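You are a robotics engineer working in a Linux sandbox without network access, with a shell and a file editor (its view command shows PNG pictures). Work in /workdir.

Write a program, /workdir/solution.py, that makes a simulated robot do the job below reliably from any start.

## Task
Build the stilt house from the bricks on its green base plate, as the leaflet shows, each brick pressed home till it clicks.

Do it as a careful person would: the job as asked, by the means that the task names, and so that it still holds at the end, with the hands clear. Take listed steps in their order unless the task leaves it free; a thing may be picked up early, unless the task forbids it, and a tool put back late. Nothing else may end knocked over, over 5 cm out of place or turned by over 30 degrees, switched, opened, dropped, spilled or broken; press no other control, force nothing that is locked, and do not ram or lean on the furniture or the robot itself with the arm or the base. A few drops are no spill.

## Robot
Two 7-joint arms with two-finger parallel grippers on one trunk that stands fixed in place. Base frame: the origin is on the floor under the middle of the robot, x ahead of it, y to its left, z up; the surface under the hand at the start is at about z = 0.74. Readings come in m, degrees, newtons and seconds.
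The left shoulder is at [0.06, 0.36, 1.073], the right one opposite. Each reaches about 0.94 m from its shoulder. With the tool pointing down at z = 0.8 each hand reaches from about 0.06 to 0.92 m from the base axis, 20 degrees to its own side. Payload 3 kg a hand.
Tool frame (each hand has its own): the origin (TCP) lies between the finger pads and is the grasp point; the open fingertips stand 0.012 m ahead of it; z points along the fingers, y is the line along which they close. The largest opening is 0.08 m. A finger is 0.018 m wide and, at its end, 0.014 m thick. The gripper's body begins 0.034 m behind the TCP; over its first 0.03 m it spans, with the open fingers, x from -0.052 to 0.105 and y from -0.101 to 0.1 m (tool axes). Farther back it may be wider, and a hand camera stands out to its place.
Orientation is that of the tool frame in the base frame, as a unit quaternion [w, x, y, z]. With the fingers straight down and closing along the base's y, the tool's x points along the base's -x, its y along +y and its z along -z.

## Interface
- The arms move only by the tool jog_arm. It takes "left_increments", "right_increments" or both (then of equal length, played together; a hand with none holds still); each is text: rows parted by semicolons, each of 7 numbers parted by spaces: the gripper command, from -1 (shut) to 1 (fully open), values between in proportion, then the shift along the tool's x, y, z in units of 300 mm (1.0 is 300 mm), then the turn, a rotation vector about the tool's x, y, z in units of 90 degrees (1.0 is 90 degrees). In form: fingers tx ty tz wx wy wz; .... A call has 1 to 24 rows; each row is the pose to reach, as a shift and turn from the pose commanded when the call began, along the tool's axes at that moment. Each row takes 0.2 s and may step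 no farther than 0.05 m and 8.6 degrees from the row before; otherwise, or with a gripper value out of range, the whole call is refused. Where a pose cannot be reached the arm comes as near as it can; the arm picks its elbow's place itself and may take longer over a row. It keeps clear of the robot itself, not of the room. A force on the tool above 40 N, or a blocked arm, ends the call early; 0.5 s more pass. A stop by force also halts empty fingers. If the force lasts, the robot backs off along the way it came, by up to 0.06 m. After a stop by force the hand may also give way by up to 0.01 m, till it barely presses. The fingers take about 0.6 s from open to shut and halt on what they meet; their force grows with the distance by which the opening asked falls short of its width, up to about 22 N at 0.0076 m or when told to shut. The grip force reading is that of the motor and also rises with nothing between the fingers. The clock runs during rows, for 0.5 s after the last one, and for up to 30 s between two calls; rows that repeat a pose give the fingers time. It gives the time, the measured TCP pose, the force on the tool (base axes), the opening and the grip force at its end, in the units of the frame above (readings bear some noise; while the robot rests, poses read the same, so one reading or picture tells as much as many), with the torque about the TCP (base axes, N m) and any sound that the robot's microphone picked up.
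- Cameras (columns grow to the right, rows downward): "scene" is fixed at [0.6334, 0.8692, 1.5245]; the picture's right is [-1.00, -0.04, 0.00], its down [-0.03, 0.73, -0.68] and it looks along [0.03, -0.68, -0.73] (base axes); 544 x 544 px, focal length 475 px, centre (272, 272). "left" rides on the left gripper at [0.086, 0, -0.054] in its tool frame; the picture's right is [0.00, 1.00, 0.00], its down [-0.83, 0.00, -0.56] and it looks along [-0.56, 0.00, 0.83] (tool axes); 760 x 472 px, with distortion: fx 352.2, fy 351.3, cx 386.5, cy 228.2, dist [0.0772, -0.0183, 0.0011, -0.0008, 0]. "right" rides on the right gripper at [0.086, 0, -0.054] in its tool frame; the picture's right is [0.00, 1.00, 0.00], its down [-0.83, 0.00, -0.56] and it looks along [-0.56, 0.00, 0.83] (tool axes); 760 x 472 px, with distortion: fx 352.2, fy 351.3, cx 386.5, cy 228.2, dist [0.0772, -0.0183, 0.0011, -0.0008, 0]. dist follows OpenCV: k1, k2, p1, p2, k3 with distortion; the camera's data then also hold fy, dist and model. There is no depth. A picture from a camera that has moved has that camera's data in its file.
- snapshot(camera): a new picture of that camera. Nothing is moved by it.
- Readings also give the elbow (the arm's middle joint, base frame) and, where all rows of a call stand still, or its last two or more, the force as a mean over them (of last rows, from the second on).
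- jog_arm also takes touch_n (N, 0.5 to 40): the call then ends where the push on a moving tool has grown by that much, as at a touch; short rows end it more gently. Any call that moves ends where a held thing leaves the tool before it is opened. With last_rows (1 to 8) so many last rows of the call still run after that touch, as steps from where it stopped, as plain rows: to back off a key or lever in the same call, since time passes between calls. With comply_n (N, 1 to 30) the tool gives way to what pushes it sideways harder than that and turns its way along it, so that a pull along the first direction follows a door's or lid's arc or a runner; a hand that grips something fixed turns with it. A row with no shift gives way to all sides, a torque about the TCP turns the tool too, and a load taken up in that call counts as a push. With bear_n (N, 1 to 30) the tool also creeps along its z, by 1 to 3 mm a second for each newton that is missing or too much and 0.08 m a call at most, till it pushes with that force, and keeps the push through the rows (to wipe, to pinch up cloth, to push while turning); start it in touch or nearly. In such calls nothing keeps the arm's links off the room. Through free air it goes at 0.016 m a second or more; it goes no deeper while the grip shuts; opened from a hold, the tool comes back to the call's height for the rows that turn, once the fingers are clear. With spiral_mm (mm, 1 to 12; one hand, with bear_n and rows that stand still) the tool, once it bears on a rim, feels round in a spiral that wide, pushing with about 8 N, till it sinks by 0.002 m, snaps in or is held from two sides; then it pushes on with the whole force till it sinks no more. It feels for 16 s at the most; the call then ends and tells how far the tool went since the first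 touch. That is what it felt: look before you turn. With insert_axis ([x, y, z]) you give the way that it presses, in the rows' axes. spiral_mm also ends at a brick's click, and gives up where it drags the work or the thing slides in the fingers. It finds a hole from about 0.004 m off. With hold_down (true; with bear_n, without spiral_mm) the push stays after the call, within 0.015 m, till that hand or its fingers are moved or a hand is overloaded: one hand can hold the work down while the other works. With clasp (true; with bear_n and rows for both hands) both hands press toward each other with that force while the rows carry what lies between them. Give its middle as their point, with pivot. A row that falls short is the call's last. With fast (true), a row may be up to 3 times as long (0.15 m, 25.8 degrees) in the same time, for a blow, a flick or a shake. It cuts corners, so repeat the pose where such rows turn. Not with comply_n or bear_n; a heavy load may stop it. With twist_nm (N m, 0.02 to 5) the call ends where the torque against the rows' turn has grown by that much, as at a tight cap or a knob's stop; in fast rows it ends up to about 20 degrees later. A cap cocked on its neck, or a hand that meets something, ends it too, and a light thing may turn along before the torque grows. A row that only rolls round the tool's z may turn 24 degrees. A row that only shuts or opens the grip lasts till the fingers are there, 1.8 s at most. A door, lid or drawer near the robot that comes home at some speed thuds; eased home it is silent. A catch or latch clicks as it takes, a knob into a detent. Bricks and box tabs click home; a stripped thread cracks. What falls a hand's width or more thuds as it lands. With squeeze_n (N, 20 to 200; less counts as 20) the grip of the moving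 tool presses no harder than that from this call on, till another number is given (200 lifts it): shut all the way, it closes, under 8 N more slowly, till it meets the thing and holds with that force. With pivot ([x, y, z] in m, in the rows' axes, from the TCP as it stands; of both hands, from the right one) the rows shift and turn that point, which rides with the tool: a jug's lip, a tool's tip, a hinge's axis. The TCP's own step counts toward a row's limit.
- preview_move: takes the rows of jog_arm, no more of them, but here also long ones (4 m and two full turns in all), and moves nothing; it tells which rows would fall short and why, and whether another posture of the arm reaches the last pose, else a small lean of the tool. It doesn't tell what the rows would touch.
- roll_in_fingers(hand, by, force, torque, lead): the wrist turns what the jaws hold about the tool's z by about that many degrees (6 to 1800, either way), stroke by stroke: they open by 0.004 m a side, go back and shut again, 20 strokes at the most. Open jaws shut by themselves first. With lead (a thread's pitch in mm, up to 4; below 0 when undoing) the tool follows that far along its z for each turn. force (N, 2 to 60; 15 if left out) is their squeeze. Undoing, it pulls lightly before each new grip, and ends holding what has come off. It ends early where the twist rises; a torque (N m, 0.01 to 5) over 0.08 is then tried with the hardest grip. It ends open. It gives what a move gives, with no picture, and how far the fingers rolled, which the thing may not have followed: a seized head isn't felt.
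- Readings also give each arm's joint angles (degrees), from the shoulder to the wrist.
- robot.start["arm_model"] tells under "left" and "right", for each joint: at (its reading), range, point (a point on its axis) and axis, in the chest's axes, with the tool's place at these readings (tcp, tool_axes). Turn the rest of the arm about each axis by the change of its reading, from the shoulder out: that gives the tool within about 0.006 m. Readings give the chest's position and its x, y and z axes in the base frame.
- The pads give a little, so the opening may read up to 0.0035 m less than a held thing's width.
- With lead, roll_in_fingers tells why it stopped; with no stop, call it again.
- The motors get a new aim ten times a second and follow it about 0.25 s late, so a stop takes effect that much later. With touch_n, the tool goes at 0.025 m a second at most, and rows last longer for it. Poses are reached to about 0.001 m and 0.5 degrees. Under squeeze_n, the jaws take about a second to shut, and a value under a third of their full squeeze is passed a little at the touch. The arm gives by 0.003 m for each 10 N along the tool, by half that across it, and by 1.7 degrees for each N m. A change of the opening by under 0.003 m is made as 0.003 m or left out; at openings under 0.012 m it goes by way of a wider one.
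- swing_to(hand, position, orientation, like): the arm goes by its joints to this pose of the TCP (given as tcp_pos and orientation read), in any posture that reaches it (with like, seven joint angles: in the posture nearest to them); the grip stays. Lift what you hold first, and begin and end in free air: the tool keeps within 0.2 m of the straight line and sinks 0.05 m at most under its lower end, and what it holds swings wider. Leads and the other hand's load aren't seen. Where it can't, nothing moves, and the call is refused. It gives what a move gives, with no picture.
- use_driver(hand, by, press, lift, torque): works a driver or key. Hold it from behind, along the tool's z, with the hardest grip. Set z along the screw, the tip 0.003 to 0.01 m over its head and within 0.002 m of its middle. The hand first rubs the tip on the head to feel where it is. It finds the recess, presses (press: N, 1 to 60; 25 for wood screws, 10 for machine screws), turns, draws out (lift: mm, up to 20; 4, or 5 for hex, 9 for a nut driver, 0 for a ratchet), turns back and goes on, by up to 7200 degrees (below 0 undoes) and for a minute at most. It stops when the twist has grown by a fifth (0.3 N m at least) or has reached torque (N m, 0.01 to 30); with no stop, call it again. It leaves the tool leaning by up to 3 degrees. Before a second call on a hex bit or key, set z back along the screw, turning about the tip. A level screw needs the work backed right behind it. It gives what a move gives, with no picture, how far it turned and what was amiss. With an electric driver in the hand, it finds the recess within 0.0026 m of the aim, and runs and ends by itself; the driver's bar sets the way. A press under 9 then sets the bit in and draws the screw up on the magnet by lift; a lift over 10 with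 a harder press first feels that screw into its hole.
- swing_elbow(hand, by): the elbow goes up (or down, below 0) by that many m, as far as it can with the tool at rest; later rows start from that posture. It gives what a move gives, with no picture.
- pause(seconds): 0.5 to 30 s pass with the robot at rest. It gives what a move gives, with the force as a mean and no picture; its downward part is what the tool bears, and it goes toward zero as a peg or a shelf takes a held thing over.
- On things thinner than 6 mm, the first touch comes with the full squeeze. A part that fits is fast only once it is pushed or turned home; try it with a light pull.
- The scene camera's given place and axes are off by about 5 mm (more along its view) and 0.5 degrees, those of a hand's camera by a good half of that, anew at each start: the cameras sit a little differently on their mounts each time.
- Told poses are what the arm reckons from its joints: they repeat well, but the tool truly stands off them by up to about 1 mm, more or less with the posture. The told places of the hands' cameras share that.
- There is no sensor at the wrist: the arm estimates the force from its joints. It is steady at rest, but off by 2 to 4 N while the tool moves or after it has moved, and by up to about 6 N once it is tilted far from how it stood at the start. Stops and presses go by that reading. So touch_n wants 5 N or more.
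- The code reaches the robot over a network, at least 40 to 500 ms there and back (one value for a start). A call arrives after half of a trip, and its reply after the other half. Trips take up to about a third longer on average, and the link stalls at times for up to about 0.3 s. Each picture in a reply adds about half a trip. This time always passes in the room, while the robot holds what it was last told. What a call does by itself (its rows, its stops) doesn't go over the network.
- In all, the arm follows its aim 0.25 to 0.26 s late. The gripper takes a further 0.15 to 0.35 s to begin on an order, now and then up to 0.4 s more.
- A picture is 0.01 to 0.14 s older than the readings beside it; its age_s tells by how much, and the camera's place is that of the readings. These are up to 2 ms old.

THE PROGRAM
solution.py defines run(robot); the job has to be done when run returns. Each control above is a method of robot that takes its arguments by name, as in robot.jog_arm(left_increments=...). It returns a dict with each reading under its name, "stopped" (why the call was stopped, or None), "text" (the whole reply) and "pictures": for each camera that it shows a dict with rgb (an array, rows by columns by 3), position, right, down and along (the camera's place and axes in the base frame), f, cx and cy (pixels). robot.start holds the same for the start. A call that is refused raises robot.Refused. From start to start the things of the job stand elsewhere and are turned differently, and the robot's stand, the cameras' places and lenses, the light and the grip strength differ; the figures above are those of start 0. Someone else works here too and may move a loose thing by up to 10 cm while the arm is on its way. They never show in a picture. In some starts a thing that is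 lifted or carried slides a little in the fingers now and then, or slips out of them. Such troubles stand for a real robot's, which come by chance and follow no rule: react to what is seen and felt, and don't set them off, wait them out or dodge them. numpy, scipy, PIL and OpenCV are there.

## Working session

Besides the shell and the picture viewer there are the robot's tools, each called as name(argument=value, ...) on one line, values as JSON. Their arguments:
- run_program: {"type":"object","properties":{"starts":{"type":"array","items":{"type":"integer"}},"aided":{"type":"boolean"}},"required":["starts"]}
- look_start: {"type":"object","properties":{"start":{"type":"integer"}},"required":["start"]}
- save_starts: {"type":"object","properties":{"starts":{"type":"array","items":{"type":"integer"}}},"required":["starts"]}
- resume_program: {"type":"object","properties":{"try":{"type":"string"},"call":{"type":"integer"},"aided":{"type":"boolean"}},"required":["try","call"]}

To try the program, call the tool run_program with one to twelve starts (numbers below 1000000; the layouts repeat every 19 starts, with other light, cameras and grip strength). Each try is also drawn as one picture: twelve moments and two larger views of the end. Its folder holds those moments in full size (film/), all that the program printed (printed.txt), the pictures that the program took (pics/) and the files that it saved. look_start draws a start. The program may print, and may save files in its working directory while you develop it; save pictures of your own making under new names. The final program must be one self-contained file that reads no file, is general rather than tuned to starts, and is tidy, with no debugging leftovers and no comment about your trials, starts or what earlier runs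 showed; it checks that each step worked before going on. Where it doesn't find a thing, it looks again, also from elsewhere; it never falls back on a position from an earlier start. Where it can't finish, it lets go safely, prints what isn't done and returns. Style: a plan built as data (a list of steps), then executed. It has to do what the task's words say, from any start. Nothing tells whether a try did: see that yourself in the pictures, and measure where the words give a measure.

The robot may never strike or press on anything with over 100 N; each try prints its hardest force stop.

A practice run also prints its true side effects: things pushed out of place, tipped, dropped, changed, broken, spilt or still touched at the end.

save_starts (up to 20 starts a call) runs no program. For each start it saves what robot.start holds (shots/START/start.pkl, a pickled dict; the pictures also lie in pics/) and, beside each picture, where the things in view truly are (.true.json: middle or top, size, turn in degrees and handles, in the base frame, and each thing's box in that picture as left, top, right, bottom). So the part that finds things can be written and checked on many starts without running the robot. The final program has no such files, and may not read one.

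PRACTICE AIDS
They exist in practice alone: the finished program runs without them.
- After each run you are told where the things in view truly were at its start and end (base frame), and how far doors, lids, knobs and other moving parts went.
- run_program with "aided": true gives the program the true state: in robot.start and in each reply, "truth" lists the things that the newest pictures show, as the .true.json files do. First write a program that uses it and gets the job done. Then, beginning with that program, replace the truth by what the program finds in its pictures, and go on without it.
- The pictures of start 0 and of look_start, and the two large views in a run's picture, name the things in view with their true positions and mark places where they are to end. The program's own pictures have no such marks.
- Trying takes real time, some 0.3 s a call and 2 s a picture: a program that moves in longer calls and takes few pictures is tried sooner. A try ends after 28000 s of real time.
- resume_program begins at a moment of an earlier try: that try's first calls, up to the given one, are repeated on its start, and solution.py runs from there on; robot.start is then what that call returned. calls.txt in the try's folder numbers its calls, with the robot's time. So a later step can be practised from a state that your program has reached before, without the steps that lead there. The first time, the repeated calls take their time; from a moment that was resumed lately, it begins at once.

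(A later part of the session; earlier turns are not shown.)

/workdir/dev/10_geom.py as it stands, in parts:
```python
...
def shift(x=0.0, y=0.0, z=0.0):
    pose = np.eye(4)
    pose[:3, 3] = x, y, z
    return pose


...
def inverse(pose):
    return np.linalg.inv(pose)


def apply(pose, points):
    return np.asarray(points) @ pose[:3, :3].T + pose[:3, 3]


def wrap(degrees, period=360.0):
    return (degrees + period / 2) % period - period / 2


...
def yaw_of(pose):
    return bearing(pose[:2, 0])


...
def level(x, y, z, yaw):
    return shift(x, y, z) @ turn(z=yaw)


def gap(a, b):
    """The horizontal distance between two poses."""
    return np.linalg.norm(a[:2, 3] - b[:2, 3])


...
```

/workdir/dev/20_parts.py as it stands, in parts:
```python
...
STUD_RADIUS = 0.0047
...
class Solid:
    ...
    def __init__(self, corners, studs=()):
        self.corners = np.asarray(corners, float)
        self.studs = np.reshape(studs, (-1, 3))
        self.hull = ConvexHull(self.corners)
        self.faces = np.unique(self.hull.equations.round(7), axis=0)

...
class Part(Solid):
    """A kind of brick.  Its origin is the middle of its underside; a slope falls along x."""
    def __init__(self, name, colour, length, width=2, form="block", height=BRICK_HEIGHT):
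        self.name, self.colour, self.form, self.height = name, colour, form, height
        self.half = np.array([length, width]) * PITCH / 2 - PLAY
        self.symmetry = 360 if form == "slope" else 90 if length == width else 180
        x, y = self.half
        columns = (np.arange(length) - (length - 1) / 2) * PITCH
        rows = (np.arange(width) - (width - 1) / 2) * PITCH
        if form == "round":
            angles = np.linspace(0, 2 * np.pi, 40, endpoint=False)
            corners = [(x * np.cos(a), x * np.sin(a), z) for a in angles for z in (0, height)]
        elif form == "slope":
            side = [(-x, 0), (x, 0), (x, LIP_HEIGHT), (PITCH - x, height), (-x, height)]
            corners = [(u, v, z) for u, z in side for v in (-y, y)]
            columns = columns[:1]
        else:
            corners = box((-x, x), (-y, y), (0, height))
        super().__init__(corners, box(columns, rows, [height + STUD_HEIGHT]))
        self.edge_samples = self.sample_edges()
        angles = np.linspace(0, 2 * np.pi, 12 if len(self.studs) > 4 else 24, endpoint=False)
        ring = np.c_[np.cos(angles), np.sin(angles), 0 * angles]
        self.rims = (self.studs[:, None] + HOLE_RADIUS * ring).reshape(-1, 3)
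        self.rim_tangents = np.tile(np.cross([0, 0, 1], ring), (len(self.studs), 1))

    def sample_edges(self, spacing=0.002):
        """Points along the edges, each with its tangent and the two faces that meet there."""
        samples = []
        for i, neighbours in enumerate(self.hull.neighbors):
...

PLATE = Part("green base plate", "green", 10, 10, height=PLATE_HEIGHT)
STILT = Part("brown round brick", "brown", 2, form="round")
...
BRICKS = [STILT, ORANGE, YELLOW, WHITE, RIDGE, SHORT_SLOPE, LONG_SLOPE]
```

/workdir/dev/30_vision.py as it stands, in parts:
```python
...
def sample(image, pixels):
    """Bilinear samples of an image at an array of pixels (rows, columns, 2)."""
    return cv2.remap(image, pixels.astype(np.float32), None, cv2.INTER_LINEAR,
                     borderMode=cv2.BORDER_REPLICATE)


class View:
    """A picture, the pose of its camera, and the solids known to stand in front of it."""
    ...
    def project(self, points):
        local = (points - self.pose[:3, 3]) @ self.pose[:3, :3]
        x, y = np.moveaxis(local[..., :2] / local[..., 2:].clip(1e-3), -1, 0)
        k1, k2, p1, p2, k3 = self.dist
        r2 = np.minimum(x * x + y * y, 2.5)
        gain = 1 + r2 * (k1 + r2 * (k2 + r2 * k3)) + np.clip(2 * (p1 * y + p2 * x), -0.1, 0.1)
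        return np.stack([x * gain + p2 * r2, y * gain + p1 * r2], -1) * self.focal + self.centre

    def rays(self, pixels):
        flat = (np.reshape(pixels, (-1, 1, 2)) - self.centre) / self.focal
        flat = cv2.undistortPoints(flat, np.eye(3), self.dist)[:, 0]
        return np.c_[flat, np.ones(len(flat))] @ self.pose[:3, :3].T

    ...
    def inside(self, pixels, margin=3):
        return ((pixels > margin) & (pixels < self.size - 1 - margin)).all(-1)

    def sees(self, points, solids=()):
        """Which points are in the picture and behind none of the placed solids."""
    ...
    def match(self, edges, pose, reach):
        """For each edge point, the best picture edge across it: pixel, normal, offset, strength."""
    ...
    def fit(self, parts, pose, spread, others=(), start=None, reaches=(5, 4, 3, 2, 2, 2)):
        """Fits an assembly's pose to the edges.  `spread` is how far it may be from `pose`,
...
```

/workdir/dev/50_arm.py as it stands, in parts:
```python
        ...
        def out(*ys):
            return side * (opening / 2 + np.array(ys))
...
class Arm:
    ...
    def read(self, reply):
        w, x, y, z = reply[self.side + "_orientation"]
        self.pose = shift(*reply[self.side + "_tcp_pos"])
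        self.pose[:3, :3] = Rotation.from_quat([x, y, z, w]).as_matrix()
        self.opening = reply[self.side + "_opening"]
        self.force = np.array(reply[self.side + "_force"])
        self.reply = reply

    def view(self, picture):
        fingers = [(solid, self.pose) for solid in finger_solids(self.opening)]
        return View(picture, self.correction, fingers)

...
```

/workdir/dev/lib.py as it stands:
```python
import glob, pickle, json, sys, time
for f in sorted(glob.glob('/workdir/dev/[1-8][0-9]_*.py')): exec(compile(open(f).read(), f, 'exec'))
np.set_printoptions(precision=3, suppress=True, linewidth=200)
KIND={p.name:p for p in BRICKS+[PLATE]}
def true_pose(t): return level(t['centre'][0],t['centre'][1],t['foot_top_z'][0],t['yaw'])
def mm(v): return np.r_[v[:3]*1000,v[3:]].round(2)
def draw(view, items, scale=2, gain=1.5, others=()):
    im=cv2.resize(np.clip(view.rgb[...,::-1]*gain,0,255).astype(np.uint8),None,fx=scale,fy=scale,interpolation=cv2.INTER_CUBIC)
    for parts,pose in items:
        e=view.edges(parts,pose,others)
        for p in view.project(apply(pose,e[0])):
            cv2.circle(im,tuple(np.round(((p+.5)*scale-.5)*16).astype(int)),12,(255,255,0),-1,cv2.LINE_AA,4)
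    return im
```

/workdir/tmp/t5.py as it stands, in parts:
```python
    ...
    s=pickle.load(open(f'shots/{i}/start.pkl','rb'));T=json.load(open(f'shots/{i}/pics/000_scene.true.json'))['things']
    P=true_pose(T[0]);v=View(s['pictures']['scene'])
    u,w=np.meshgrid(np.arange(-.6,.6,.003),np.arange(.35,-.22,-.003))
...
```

View /workdir/tmp/m.png

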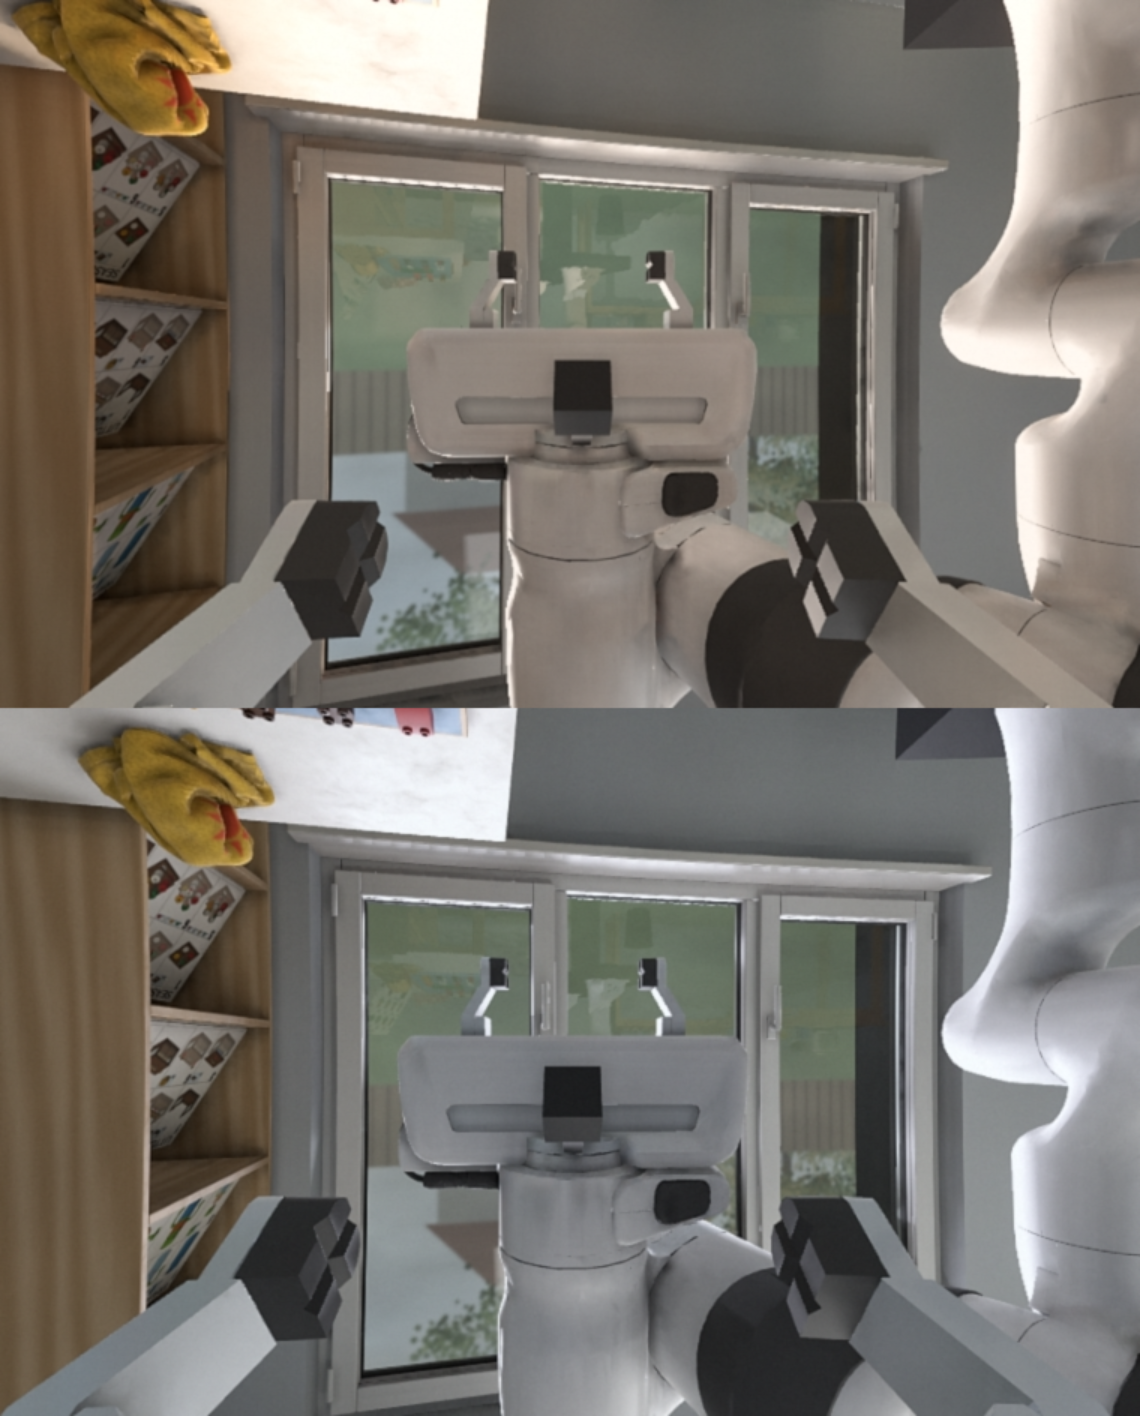

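View /workdir/start0/pics/000_scene.png

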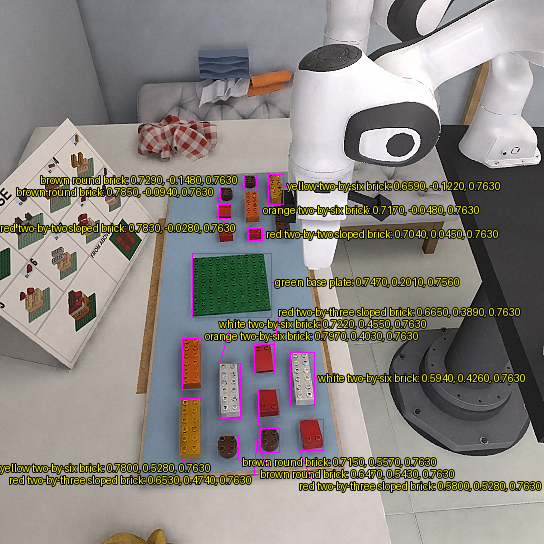

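```bash
cd /workdir && cat > tmp/t6.py <<'EOF'
exec(open('/workdir/dev/lib.py').read())
o=pickle.load(open('runs/007_start2/out.pkl','rb')); pic,T=o['hand']
v=View(pic); B=inverse(T); eye=apply(B,v.pose[:3,3]); print(eye)
def at(px,x):
    r=v.rays(np.array(px)/1.5)[0]@B[:3,:3].T; return (eye+r*(x-eye[0])/r[0])*1000
for n,px,xs in [('tip in',(516,251),[0,.009]),('tip out',(489,251),[0,.009]),('tip in2',(645,251),[0,.009]),('tip out2',(673,251),[0,.009]),('knee',(489,281),[.009]),('shank',(470,313),[.01]),('body',(415,329),[.02,.03]),('body2',(750,329),[.02,.03]),
  ('cam low',(555,361),[.07,.08,.095,.1]),('cam low2',(611,361),[.07,.08,.095,.1]),('cam mid',(553,408),[.105,.115]),('cam mid2',(612,408),[.105,.115]),('cam hi',(555,433),[.09,.1])]:
    print(n,[at(px,x).round(1) for x in xs])
EOF
python3 tmp/t6.py; python3 -c "
import json;d=json.load(open('/workdir/shots/0/pics/000_right.true.json'));print(d.keys());print(d['things'][0]);print([t['name'] for t in d['things']])"; grep -i -m3 "slip\|left the\|leaves" runs/00[56]*/printed.txt
```

```text
[ 0.319 -0.001 -0.038]
tip in [array([  0. , -37.9,  15.2]), array([  9. , -36.8,  13.6])]
tip out [array([  0. , -54.1,  15.1]), array([  9. , -52.6,  13.6])]
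tip in2 [array([ 0. , 39.8, 15.1]), array([ 9. , 38.7, 13.5])]
tip out2 [array([ 0. , 56.6, 15. ]), array([ 9. , 55. , 13.5])]
knee [array([  9. , -52.7,  -3.9])]
shank [array([ 10. , -63.6, -22.7])]
body [array([ 20. , -92.2, -32.2]), array([ 30. , -89.2, -32.4])]
body2 [array([ 20. ,  96.2, -32.6]), array([ 30. ,  93. , -32.8])]
cam low [array([ 70. , -11.5, -48.5]), array([ 80. , -11.1, -48.1]), array([ 95. , -10.4, -47.5]), array([100. , -10.2, -47.3])]
cam low2 [array([ 70. ,  14.9, -48.6]), array([ 80. ,  14.3, -48.2]), array([ 95. ,  13.4, -47.6]), array([100. ,  13.1, -47.4])]
cam mid [array([105. , -10.8, -66.2]), array([115. , -10.3, -64.9])]
cam mid2 [array([105. ,  13.1, -66.3]), array([115. ,  12.5, -65. ])]
cam hi [array([ 90. , -10.7, -79. ]), array([100. , -10.2, -77.2])]
dict_keys(['time_s', 'things'])
{'name': 'green base plate', 'centre': [0.747, 0.201, 0.756], 'size': [0.16, 0.16, 0.011], 'yaw': -82.0, 'tilt': 0, 'foot_top_z': [0.751, 0.761], 'box': [581, 242, 788, 364]}
['green base plate', 'brown round brick', 'brown round brick', 'brown round brick', 'brown round brick', 'orange two-by-six brick', 'orange two-by-six brick', 'yellow two-by-six brick', 'yellow two-by-six brick', 'red two-by-two sloped brick', 'red two-by-two sloped brick', 'white two-by-six brick', 'white two-by-six brick', 'red two-by-three sloped brick', 'red two-by-three sloped brick', 'red two-by-three sloped brick']
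```

save_starts(starts=[20,21,22,23,24,25,26,27,28,29,30,31,32,33,34,35,36,37,38,39])

```text
shots/20: start.pkl, pics/000_scene.true.json, pics/000_right.true.json, pics/000_left.true.json
shots/21: start.pkl, pics/000_scene.true.json, pics/000_right.true.json, pics/000_left.true.json
shots/22: start.pkl, pics/000_scene.true.json, pics/000_right.true.json, pics/000_left.true.json
shots/23: start.pkl, pics/000_scene.true.json, pics/000_right.true.json, pics/000_left.true.json
shots/24: start.pkl, pics/000_scene.true.json, pics/000_right.true.json, pics/000_left.true.json
shots/25: start.pkl, pics/000_scene.true.json, pics/000_right.true.json, pics/000_left.true.json
shots/26: start.pkl, pics/000_scene.true.json, pics/000_right.true.json, pics/000_left.true.json
shots/27: start.pkl, pics/000_scene.true.json, pics/000_right.true.json, pics/000_left.true.json
shots/28: start.pkl, pics/000_scene.true.json, pics/000_right.true.json, pics/000_left.true.json
shots/29: start.pkl, pics/000_scene.true.json, pics/000_right.true.json, pics/000_left.true.json
shots/30: start.pkl, pics/000_scene.true.json, pics/000_right.true.json, pics/000_left.true.json
shots/31: start.pkl, pics/000_scene.true.json, pics/000_right.true.json, pics/000_left.true.json
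shots/32: start.pkl, pics/000_scene.true.json, pics/000_right.true.json, pics/000_left.true.json
shots/33: start.pkl, pics/000_scene.true.json, pics/000_right.true.json, pics/000_left.true.json
shots/34: start.pkl, pics/000_scene.true.json, pics/000_right.true.json, pics/000_left.true.json
shots/35: start.pkl, pics/000_scene.true.json, pics/000_right.true.json, pics/000_left.true.json
shots/36: start.pkl, pics/000_scene.true.json, pics/000_right.true.json, pics/000_left.true.json
shots/37: start.pkl, pics/000_scene.true.json, pics/000_right.true.json, pics/000_left.true.json
shots/38: start.pkl, pics/000_scene.true.json, pics/000_right.true.json, pics/000_left.true.json
shots/39: start.pkl, pics/000_scene.true.json, pics/000_right.true.json, pics/000_left.true.json
```

```bash
cd /workdir && python3 - <<'EOF'
import re
s=open('dev/20_parts.py').read()
s=s.replace("""        self.rim_tangents = np.tile(np.cross([0, 0, 1], ring), (len(self.studs), 1))
""","""        self.rim_tangents = np.tile(np.cross([0, 0, 1], ring), (len(self.studs), 1))
        outer = np.r_[self.corners, (self.studs[:, None] + STUD_RADIUS * ring[::3]).reshape(-1, 3)]
        self.extremes = outer[ConvexHull(outer).vertices]
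        self.middle = np.array([0, 0, height / 2])
""")
s=s.replace("""        self.corners = np.asarray(corners, float)
""","""        self.corners = self.extremes = np.asarray(corners, float)
""")
s=s.replace('''PLATE = Part(''','''class Thing:
    """A loose brick, or the plate with what is built on it."""

    def __init__(self, part, pose):
        self.part, self.pose, self.parts = part, pose, [(part, np.eye(4))]

    @property
    def middle(self):
        return apply(self.pose, self.part.middle)

    @property
    def solids(self):
        return [(part, self.pose @ place) for part, place in self.parts]


def solids_of(things):
    return [solid for thing in things for solid in thing.solids]


PLATE = Part(''')
open('dev/20_parts.py','w').write(s)
EOF
cat > dev/40_find.py <<'EOF'
# ---------------------------------------------------------------- finding things by colour

CELL = 0.002
MAP_ORIGIN = np.array([0.2, -0.9])
MAP_SHAPE = (900, 500)
COLOURS = {"red": (-25, 9, 0.25), "brown": (2, 35, 0.2), "orange": (10, 33, 0.5),
           "yellow": (27, 62, 0.45), "green": (95, 170, 0.35)}     # hues, least saturation


def cells(points):
    """Column and row of points in a map of the table."""
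    return np.round((points[..., :2] - MAP_ORIGIN) / CELL).astype(np.int32)


def fill(image, corners, value):
    return cv2.fillConvexPoly(image, cv2.convexHull(np.round(corners).astype(np.int32)), value)


def disc(radius):
    return cv2.getStructuringElement(cv2.MORPH_ELLIPSE, (2 * radius + 1, 2 * radius + 1))


class Finder:
    """Lays a picture flat on the ground and matches outlines to its patches of colour."""

    def __init__(self, view, ground, known=(), region=1):
        self.view, self.ground, self.known = view, ground, list(known)
        rgb = cv2.GaussianBlur(view.smooth, (0, 0), 0.8)
        self.hue, self.saturation, self.value = cv2.split(cv2.cvtColor(rgb, cv2.COLOR_RGB2HSV))
        self.hue = wrap(self.hue)
        self.blueness = (rgb[..., 2] - rgb[..., 0]) / (rgb[..., 2] + rgb[..., 0] + 1)
        rows, columns = np.indices(MAP_SHAPE)
        places = np.dstack([columns, rows, 0 * rows]) * CELL + np.r_[MAP_ORIGIN, ground]
        self.pixels = view.project(places)
        self.open = np.float32(view.inside(self.pixels) * region)
        self.cover(view.blockers + self.known)

    def silhouette(self, solids):
        mask = np.zeros(self.hue.shape, np.uint8)
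        for solid, pose in solids:
            fill(mask, self.view.project(apply(pose, solid.extremes)).clip(-1e4, 1e4), 1)
        return mask

    def cover(self, solids):
        self.open *= 1 - sample(cv2.dilate(self.silhouette(solids), disc(3)), self.pixels)

    def patches(self, colour):
        """Patches of a colour, large enough to be a brick: the colour's map and the patch's cells."""
        if colour == "white":
            masks = [(self.blueness < limit) & (self.saturation < 0.35)
                     for limit in (0.0, 0.035, -0.035, 0.07, -0.07)]
        else:
            low, high, saturation = COLOURS[colour]
            masks = [(self.hue > low) & (self.hue < high) & (self.saturation > saturation)]
        for mask in masks:
            flat = np.uint8(sample(np.uint8(mask), self.pixels) * self.open)
            flat = cv2.morphologyEx(flat, cv2.MORPH_CLOSE, disc(1))
            _, labels, stats, _ = cv2.connectedComponentsWithStats(
                cv2.morphologyEx(flat, cv2.MORPH_OPEN, disc(3)))
            for label in np.flatnonzero(stats[1:, cv2.CC_STAT_AREA] * CELL ** 2 > 4e-4) + 1:
                yield flat, cv2.findNonZero(np.uint8(labels == label)).reshape(-1, 2)

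    def outlines(self, part, flat, patch, stances):
        """Each stance, set where its outline matches the patch best, with its score; best first."""
        eye = self.view.pose[:3, 3]
        margin = int(1.5 * part.half[0] / CELL) + 8
        corner = (patch.min(0) - margin).clip(0)
        window = tuple(slice(a, b) for a, b in zip(corner[::-1], patch.max(0)[::-1] + margin))
        evidence = flat[window] + 0.5 * (1 - self.open[window])
        ray = np.r_[patch.mean(0) * CELL + MAP_ORIGIN, self.ground] - eye
        matches = []
        for stance in stances:
            middle = apply(stance, part.middle)
            scale = (middle[2] - eye[2]) / ray[2]
            pose = shift(*(eye + scale * ray - middle)) @ stance
            rays = apply(pose, part.extremes) - eye
            shadow = cells(eye + rays * ray[2] / rays[:, 2:].clip(None, -0.01))
            first, size = shadow.min(0) - 3, np.ptp(shadow, axis=0)[::-1] + 7
            if (size <= evidence.shape).all():
                inner = fill(np.zeros(size, np.float32), shadow - first, 1)
                ring = cv2.dilate(inner, disc(3)) - inner
                scores = cv2.matchTemplate(evidence, inner / inner.sum() - 0.5 * ring / ring.sum(),
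                                           cv2.TM_CCORR)
                _, score, _, best = cv2.minMaxLoc(scores)
                matches.append((score, shift(*(corner + best - first) * CELL * scale) @ pose))
        return sorted(matches, key=lambda match: -match[0])

    def find(self, part, stances, spread, tries=10):
        """Yields the things of a kind that the picture shows in one of the stances."""
        area = 4 * part.half.prod() / CELL ** 2
        for flat, patch in self.patches(part.colour):
            if not 0.4 * area < len(patch) < 8 * area:
                continue
            matches = self.outlines(part, flat, patch, stances)[:tries]
            fits = [self.view.fit([(part, np.eye(4))], pose, spread, self.known)
                    for score, pose in matches if score > max(0.55, matches[0][0] - 0.12)]
            if fits:
                yield max(fits, key=lambda fit: fit.support), matches[0][0]


def upright(part, z):
    step = 3 if part is PLATE else 6 if part.form == "block" else 12
    return [level(0, 0, z, yaw) for yaw in range(0, part.symmetry, step)]


EOF
cat > tmp/t7.py <<'EOF'
exec(open('/workdir/dev/lib.py').read())
rec=[]
for n in range(int(sys.argv[1]),int(sys.argv[2])):
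    s=pickle.load(open(f'shots/{n}/start.pkl','rb'))
    T=[]
    for c in ('scene','left','right'):
        for t in json.load(open(f'shots/{n}/pics/000_{c}.true.json'))['things']:
            if t['name'] in KIND and not any(t['centre']==u['centre'] for u in T): T.append(t)
    z=T[0]['foot_top_z'][0]
    class Rb: start=s
    for side in ('left','right'):
        A=Arm(Rb,side); v=A.view(s['pictures'][side]); t0=time.time(); F=Finder(v,z); out=[]
        for part in [PLATE]+BRICKS:
            found=[]
            for f,sc in F.find(part,upright(part,z),[.01,.01,.004,.5,.5,10]):
                c=[t for t in T if t['name']==part.name and gap(true_pose(t),f.pose)<.012 and abs(wrap(t['yaw']-yaw_of(f.pose),part.symmetry))<8]
                m=cv2.erode(F.silhouette([(part,f.pose)]),disc(2))>0
                ring=(cv2.dilate(np.uint8(m),disc(14))>0)&~m
                rec.append(dict(n=n,side=side,part=part.name,ok=bool(c),sup=f.support,cnt=f.count,sc=sc,h=np.median(F.hue[m]),s=np.median(F.saturation[m]),v=np.median(F.value[m]),vr=np.median(F.value[ring]),pose=f.pose))
                found+=c
            for t in T:
                if t['name']==part.name and t not in found:
                    p=true_pose(t); e=v.pose[:3,3]-p[:3,3]
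                    if v.sees(apply(p,part.extremes)).mean()>.9 and e[2]/np.linalg.norm(e)>.55: out.append(('MISS',part.name,round(e[2]/np.linalg.norm(e),2)))
        print(n,side,round(time.time()-t0,1),out)
pickle.dump(rec,open(f'tmp/rec{sys.argv[1]}.pkl','wb'))
EOF
export OMP_NUM_THREADS=1 OPENBLAS_NUM_THREADS=1; (python3 tmp/t7.py 0 20 > tmp/a.txt 2>&1 & python3 tmp/t7.py 20 40 > tmp/b.txt 2>&1; wait); head -4 tmp/a.txt; grep -hv "\[\]" tmp/a.txt tmp/b.txt
```

```text
0 left 2.5 []
0 right 2.2 []
1 left 1.7 []
1 right 1.8 []
4 right 1.8 [('MISS', 'brown round brick', np.float64(0.82))]
7 left 3.5 [('MISS', 'brown round brick', np.float64(0.55)), ('MISS', 'red two-by-two sloped brick', np.float64(0.59))]
10 left 2.4 [('MISS', 'brown round brick', np.float64(0.69)), ('MISS', 'brown round brick', np.float64(0.6)), ('MISS', 'red two-by-two sloped brick', np.float64(0.63)), ('MISS', 'red two-by-two sloped brick', np.float64(0.72))]
19 left 3.7 [('MISS', 'brown round brick', np.float64(0.66)), ('MISS', 'brown round brick', np.float64(0.72))]
22 left 2.6 [('MISS', 'brown round brick', np.float64(0.61))]
25 left 2.6 [('MISS', 'brown round brick', np.float64(0.65)), ('MISS', 'brown round brick', np.float64(0.71))]
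```

```bash
cd /workdir && cat > tmp/t8.py <<'EOF'
exec(open('/workdir/dev/lib.py').read())
rec=pickle.load(open('tmp/rec0.pkl','rb'))+pickle.load(open('tmp/rec20.pkl','rb'))
q=lambda x: np.percentile(x,[0,5,50,95,100]).round(2) if len(x) else None
for name in KIND:
    g=[r for r in rec if r['part']==name and r['ok']]; b=[r for r in rec if r['part']==name and not r['ok']]
    print(name,len(g),len(b))
    print('  sup',q([r['sup'] for r in g]),'bad',q([r['sup'] for r in b]),'sc',q([r['sc'] for r in g]))
    print('  h',q([r['h'] for r in g]),'s',q([r['s'] for r in g]),'v',q([r['v']/r['vr'] for r in g]))
    b=[r for r in b if r['sup']>.62]
    if b: print('  bad>.62',len(b),'sc',q([r['sc'] for r in b]),'h',q([r['h'] for r in b]),'s',q([r['s'] for r in b]),'v',q([r['v']/r['vr'] for r in b]))
ims=[pickle.load(open(f'shots/{n}/start.pkl','rb'))['pictures'][s]['rgb'][...,::-1] for n,s in [(4,'right'),(10,'left'),(19,'left'),(25,'left')]]
cv2.imwrite('tmp/m.png',np.vstack([np.hstack(ims[:2]),np.hstack(ims[2:])]))
EOF
python3 tmp/t8.py
```

```text
brown round brick 168 401
  sup [0.72 0.79 0.94 0.98 0.99] bad [0.07 0.3  0.61 0.85 1.  ] sc [0.55 0.59 0.67 0.76 0.84]
  h [15.52 16.89 19.75 22.63 23.74] s [0.34 0.39 0.48 0.59 0.68] v [0.32 0.35 0.44 0.54 0.72]
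  bad>.62 198 sc [0.56 0.66 0.76 0.8  0.81] h [16.75 19.46 21.55 23.57 34.48] s [0.21 0.46 0.81 0.89 0.92] v [0.35 0.46 1.   1.34 1.45]
orange two-by-six brick 165 20
  sup [0.64 0.82 0.95 0.99 1.  ] bad [0.38 0.38 0.46 0.96 0.96] sc [0.56 0.66 0.85 0.92 0.96]
  h [18.94 19.97 21.23 22.63 22.82] s [0.74 0.79 0.85 0.89 0.92] v [0.79 0.93 1.2  1.42 1.89]
  bad>.62 6 sc [0.6  0.62 0.7  0.79 0.82] h [20.07 20.1  20.5  21.1  21.26] s [0.53 0.56 0.73 0.9  0.92] v [0.48 0.51 0.85 1.69 1.88]
yellow two-by-six brick 85 31
  sup [0.64 0.8  0.96 1.   1.  ] bad [0.26 0.36 0.43 0.5  0.51] sc [0.55 0.6  0.86 0.92 0.98]
  h [33.9  35.14 37.55 39.79 41.43] s [0.67 0.81 0.89 0.93 0.95] v [0.77 0.89 1.12 1.31 1.49]
white two-by-six brick 238 361
  sup [0.71 0.85 0.95 0.99 1.  ] bad [0.   0.17 0.32 0.48 0.93] sc [0.57 0.62 0.86 0.95 0.97]
  h [-162.8  -119.35   29.96   60.51  122.42] s [0.02 0.03 0.09 0.14 0.24] v [0.79 1.05 1.18 1.34 1.54]
  bad>.62 2 sc [0.58 0.58 0.59 0.6  0.6 ] h [-139.46 -129.66  -41.45   46.76   56.56] s [0.04 0.04 0.04 0.04 0.04] v [1.   1.01 1.13 1.24 1.25]
brown two-by-six brick 0 436
  sup None bad [0.07 0.35 0.89 0.98 1.  ] sc None
  h None s None v None
  bad>.62 275 sc [0.56 0.64 0.86 0.94 0.97] h [16.88 19.94 21.33 22.81 34.35] s [0.37 0.52 0.84 0.89 0.94] v [0.38 0.46 1.11 1.36 1.89]
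red two-by-two sloped brick 134 358
  sup [0.76 0.84 0.94 0.98 0.99] bad [0.24 0.39 0.65 0.86 0.97] sc [0.57 0.81 0.9  0.94 0.96]
  h [-3.35 -2.11  0.53  2.05  2.59] s [0.64 0.7  0.76 0.83 0.86] v [0.58 0.72 0.9  1.23 1.53]
  bad>.62 200 sc [0.56 0.65 0.82 0.85 0.89] h [-4.63 -2.03  0.87  2.27  5.99] s [0.27 0.62 0.78 0.83 0.88] v [0.43 0.76 0.93 1.09 1.32]
red two-by-three sloped brick 118 320
  sup [0.75 0.82 0.95 1.   1.  ] bad [0.27 0.41 0.6  0.96 0.99] sc [0.59 0.78 0.91 0.94 0.95]
  h [-3.83 -0.99  1.    2.22  2.55] s [0.58 0.7  0.8  0.84 0.87] v [0.45 0.76 0.96 1.19 1.5 ]
  bad>.62 151 sc [0.55 0.61 0.75 0.94 0.95] h [-6.34 -3.76 -0.25  2.24  8.1 ] s [0.25 0.58 0.72 0.8  0.82] v [0.49 0.74 0.9  1.04 1.17]
green base plate 72 1
  sup [0.54 0.72 0.9  0.96 0.98] bad [0.65 0.65 0.65 0.65 0.65] sc [0.57 0.66 0.9  0.96 0.97]
  h [127.33 129.56 134.59 139.98 142.02] s [0.54 0.59 0.65 0.7  0.72] v [0.43 0.46 0.51 0.55 0.58]
  bad>.62 1 sc [0.62 0.62 0.62 0.62 0.62] h [137.89 137.89 137.89 137.89 137.89] s [0.65 0.65 0.65 0.65 0.65] v [0.44 0.44 0.44 0.44 0.44]
```

View /workdir/tmp/m.png

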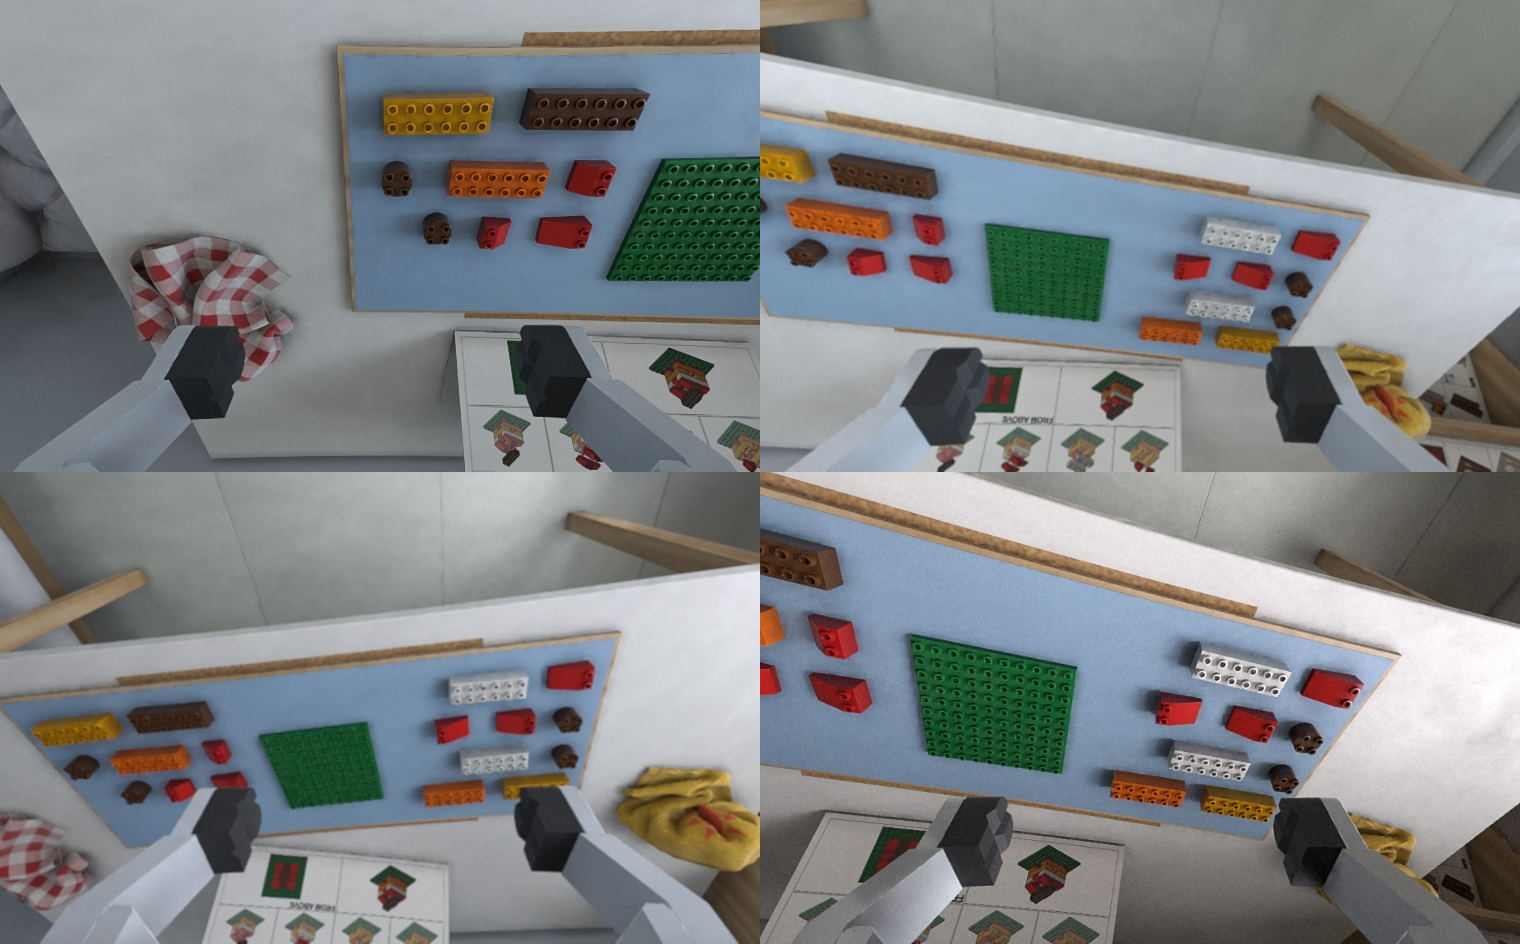

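```bash
cd /workdir && df -h . | tail -1 && ls runs/007_start2/pics | head -8 && head -5 runs/007_start2/calls.txt | cut -c1-200 && grep -h "\['" runs/00[56]*/printed.txt | grep -o "\['.*" | sort | uniq -c | sort -rn | cut -c1-260 | head -12; free -g | head -2
```

```text
/dev/vda        252G  1.8G   80G   3% /
000_left.json
000_left.png
000_right.json
000_right.png
000_scene.json
000_scene.png
004_right.json
004_right.png
1 3.2 s jog_arm
2 7.8 s jog_arm
3 7.8 s snapshot
4 12.5 s jog_arm
5 12.6 s snapshot
     46 ['stops so far: 1, the hardest at 64 N']
      4 ['heard: click']
      1 ['the left tool went since the first touch: [-0.002, -0.0011, -0.001]', 'stops so far: 1, the hardest at 64 N'] 293.8
      1 ['the left tool went since the first touch: [-0.0006, 0.0012, -0.001]'] 299.0
               total        used        free      shared  buff/cache   available
Mem:               3           0           3           0           0           3
```

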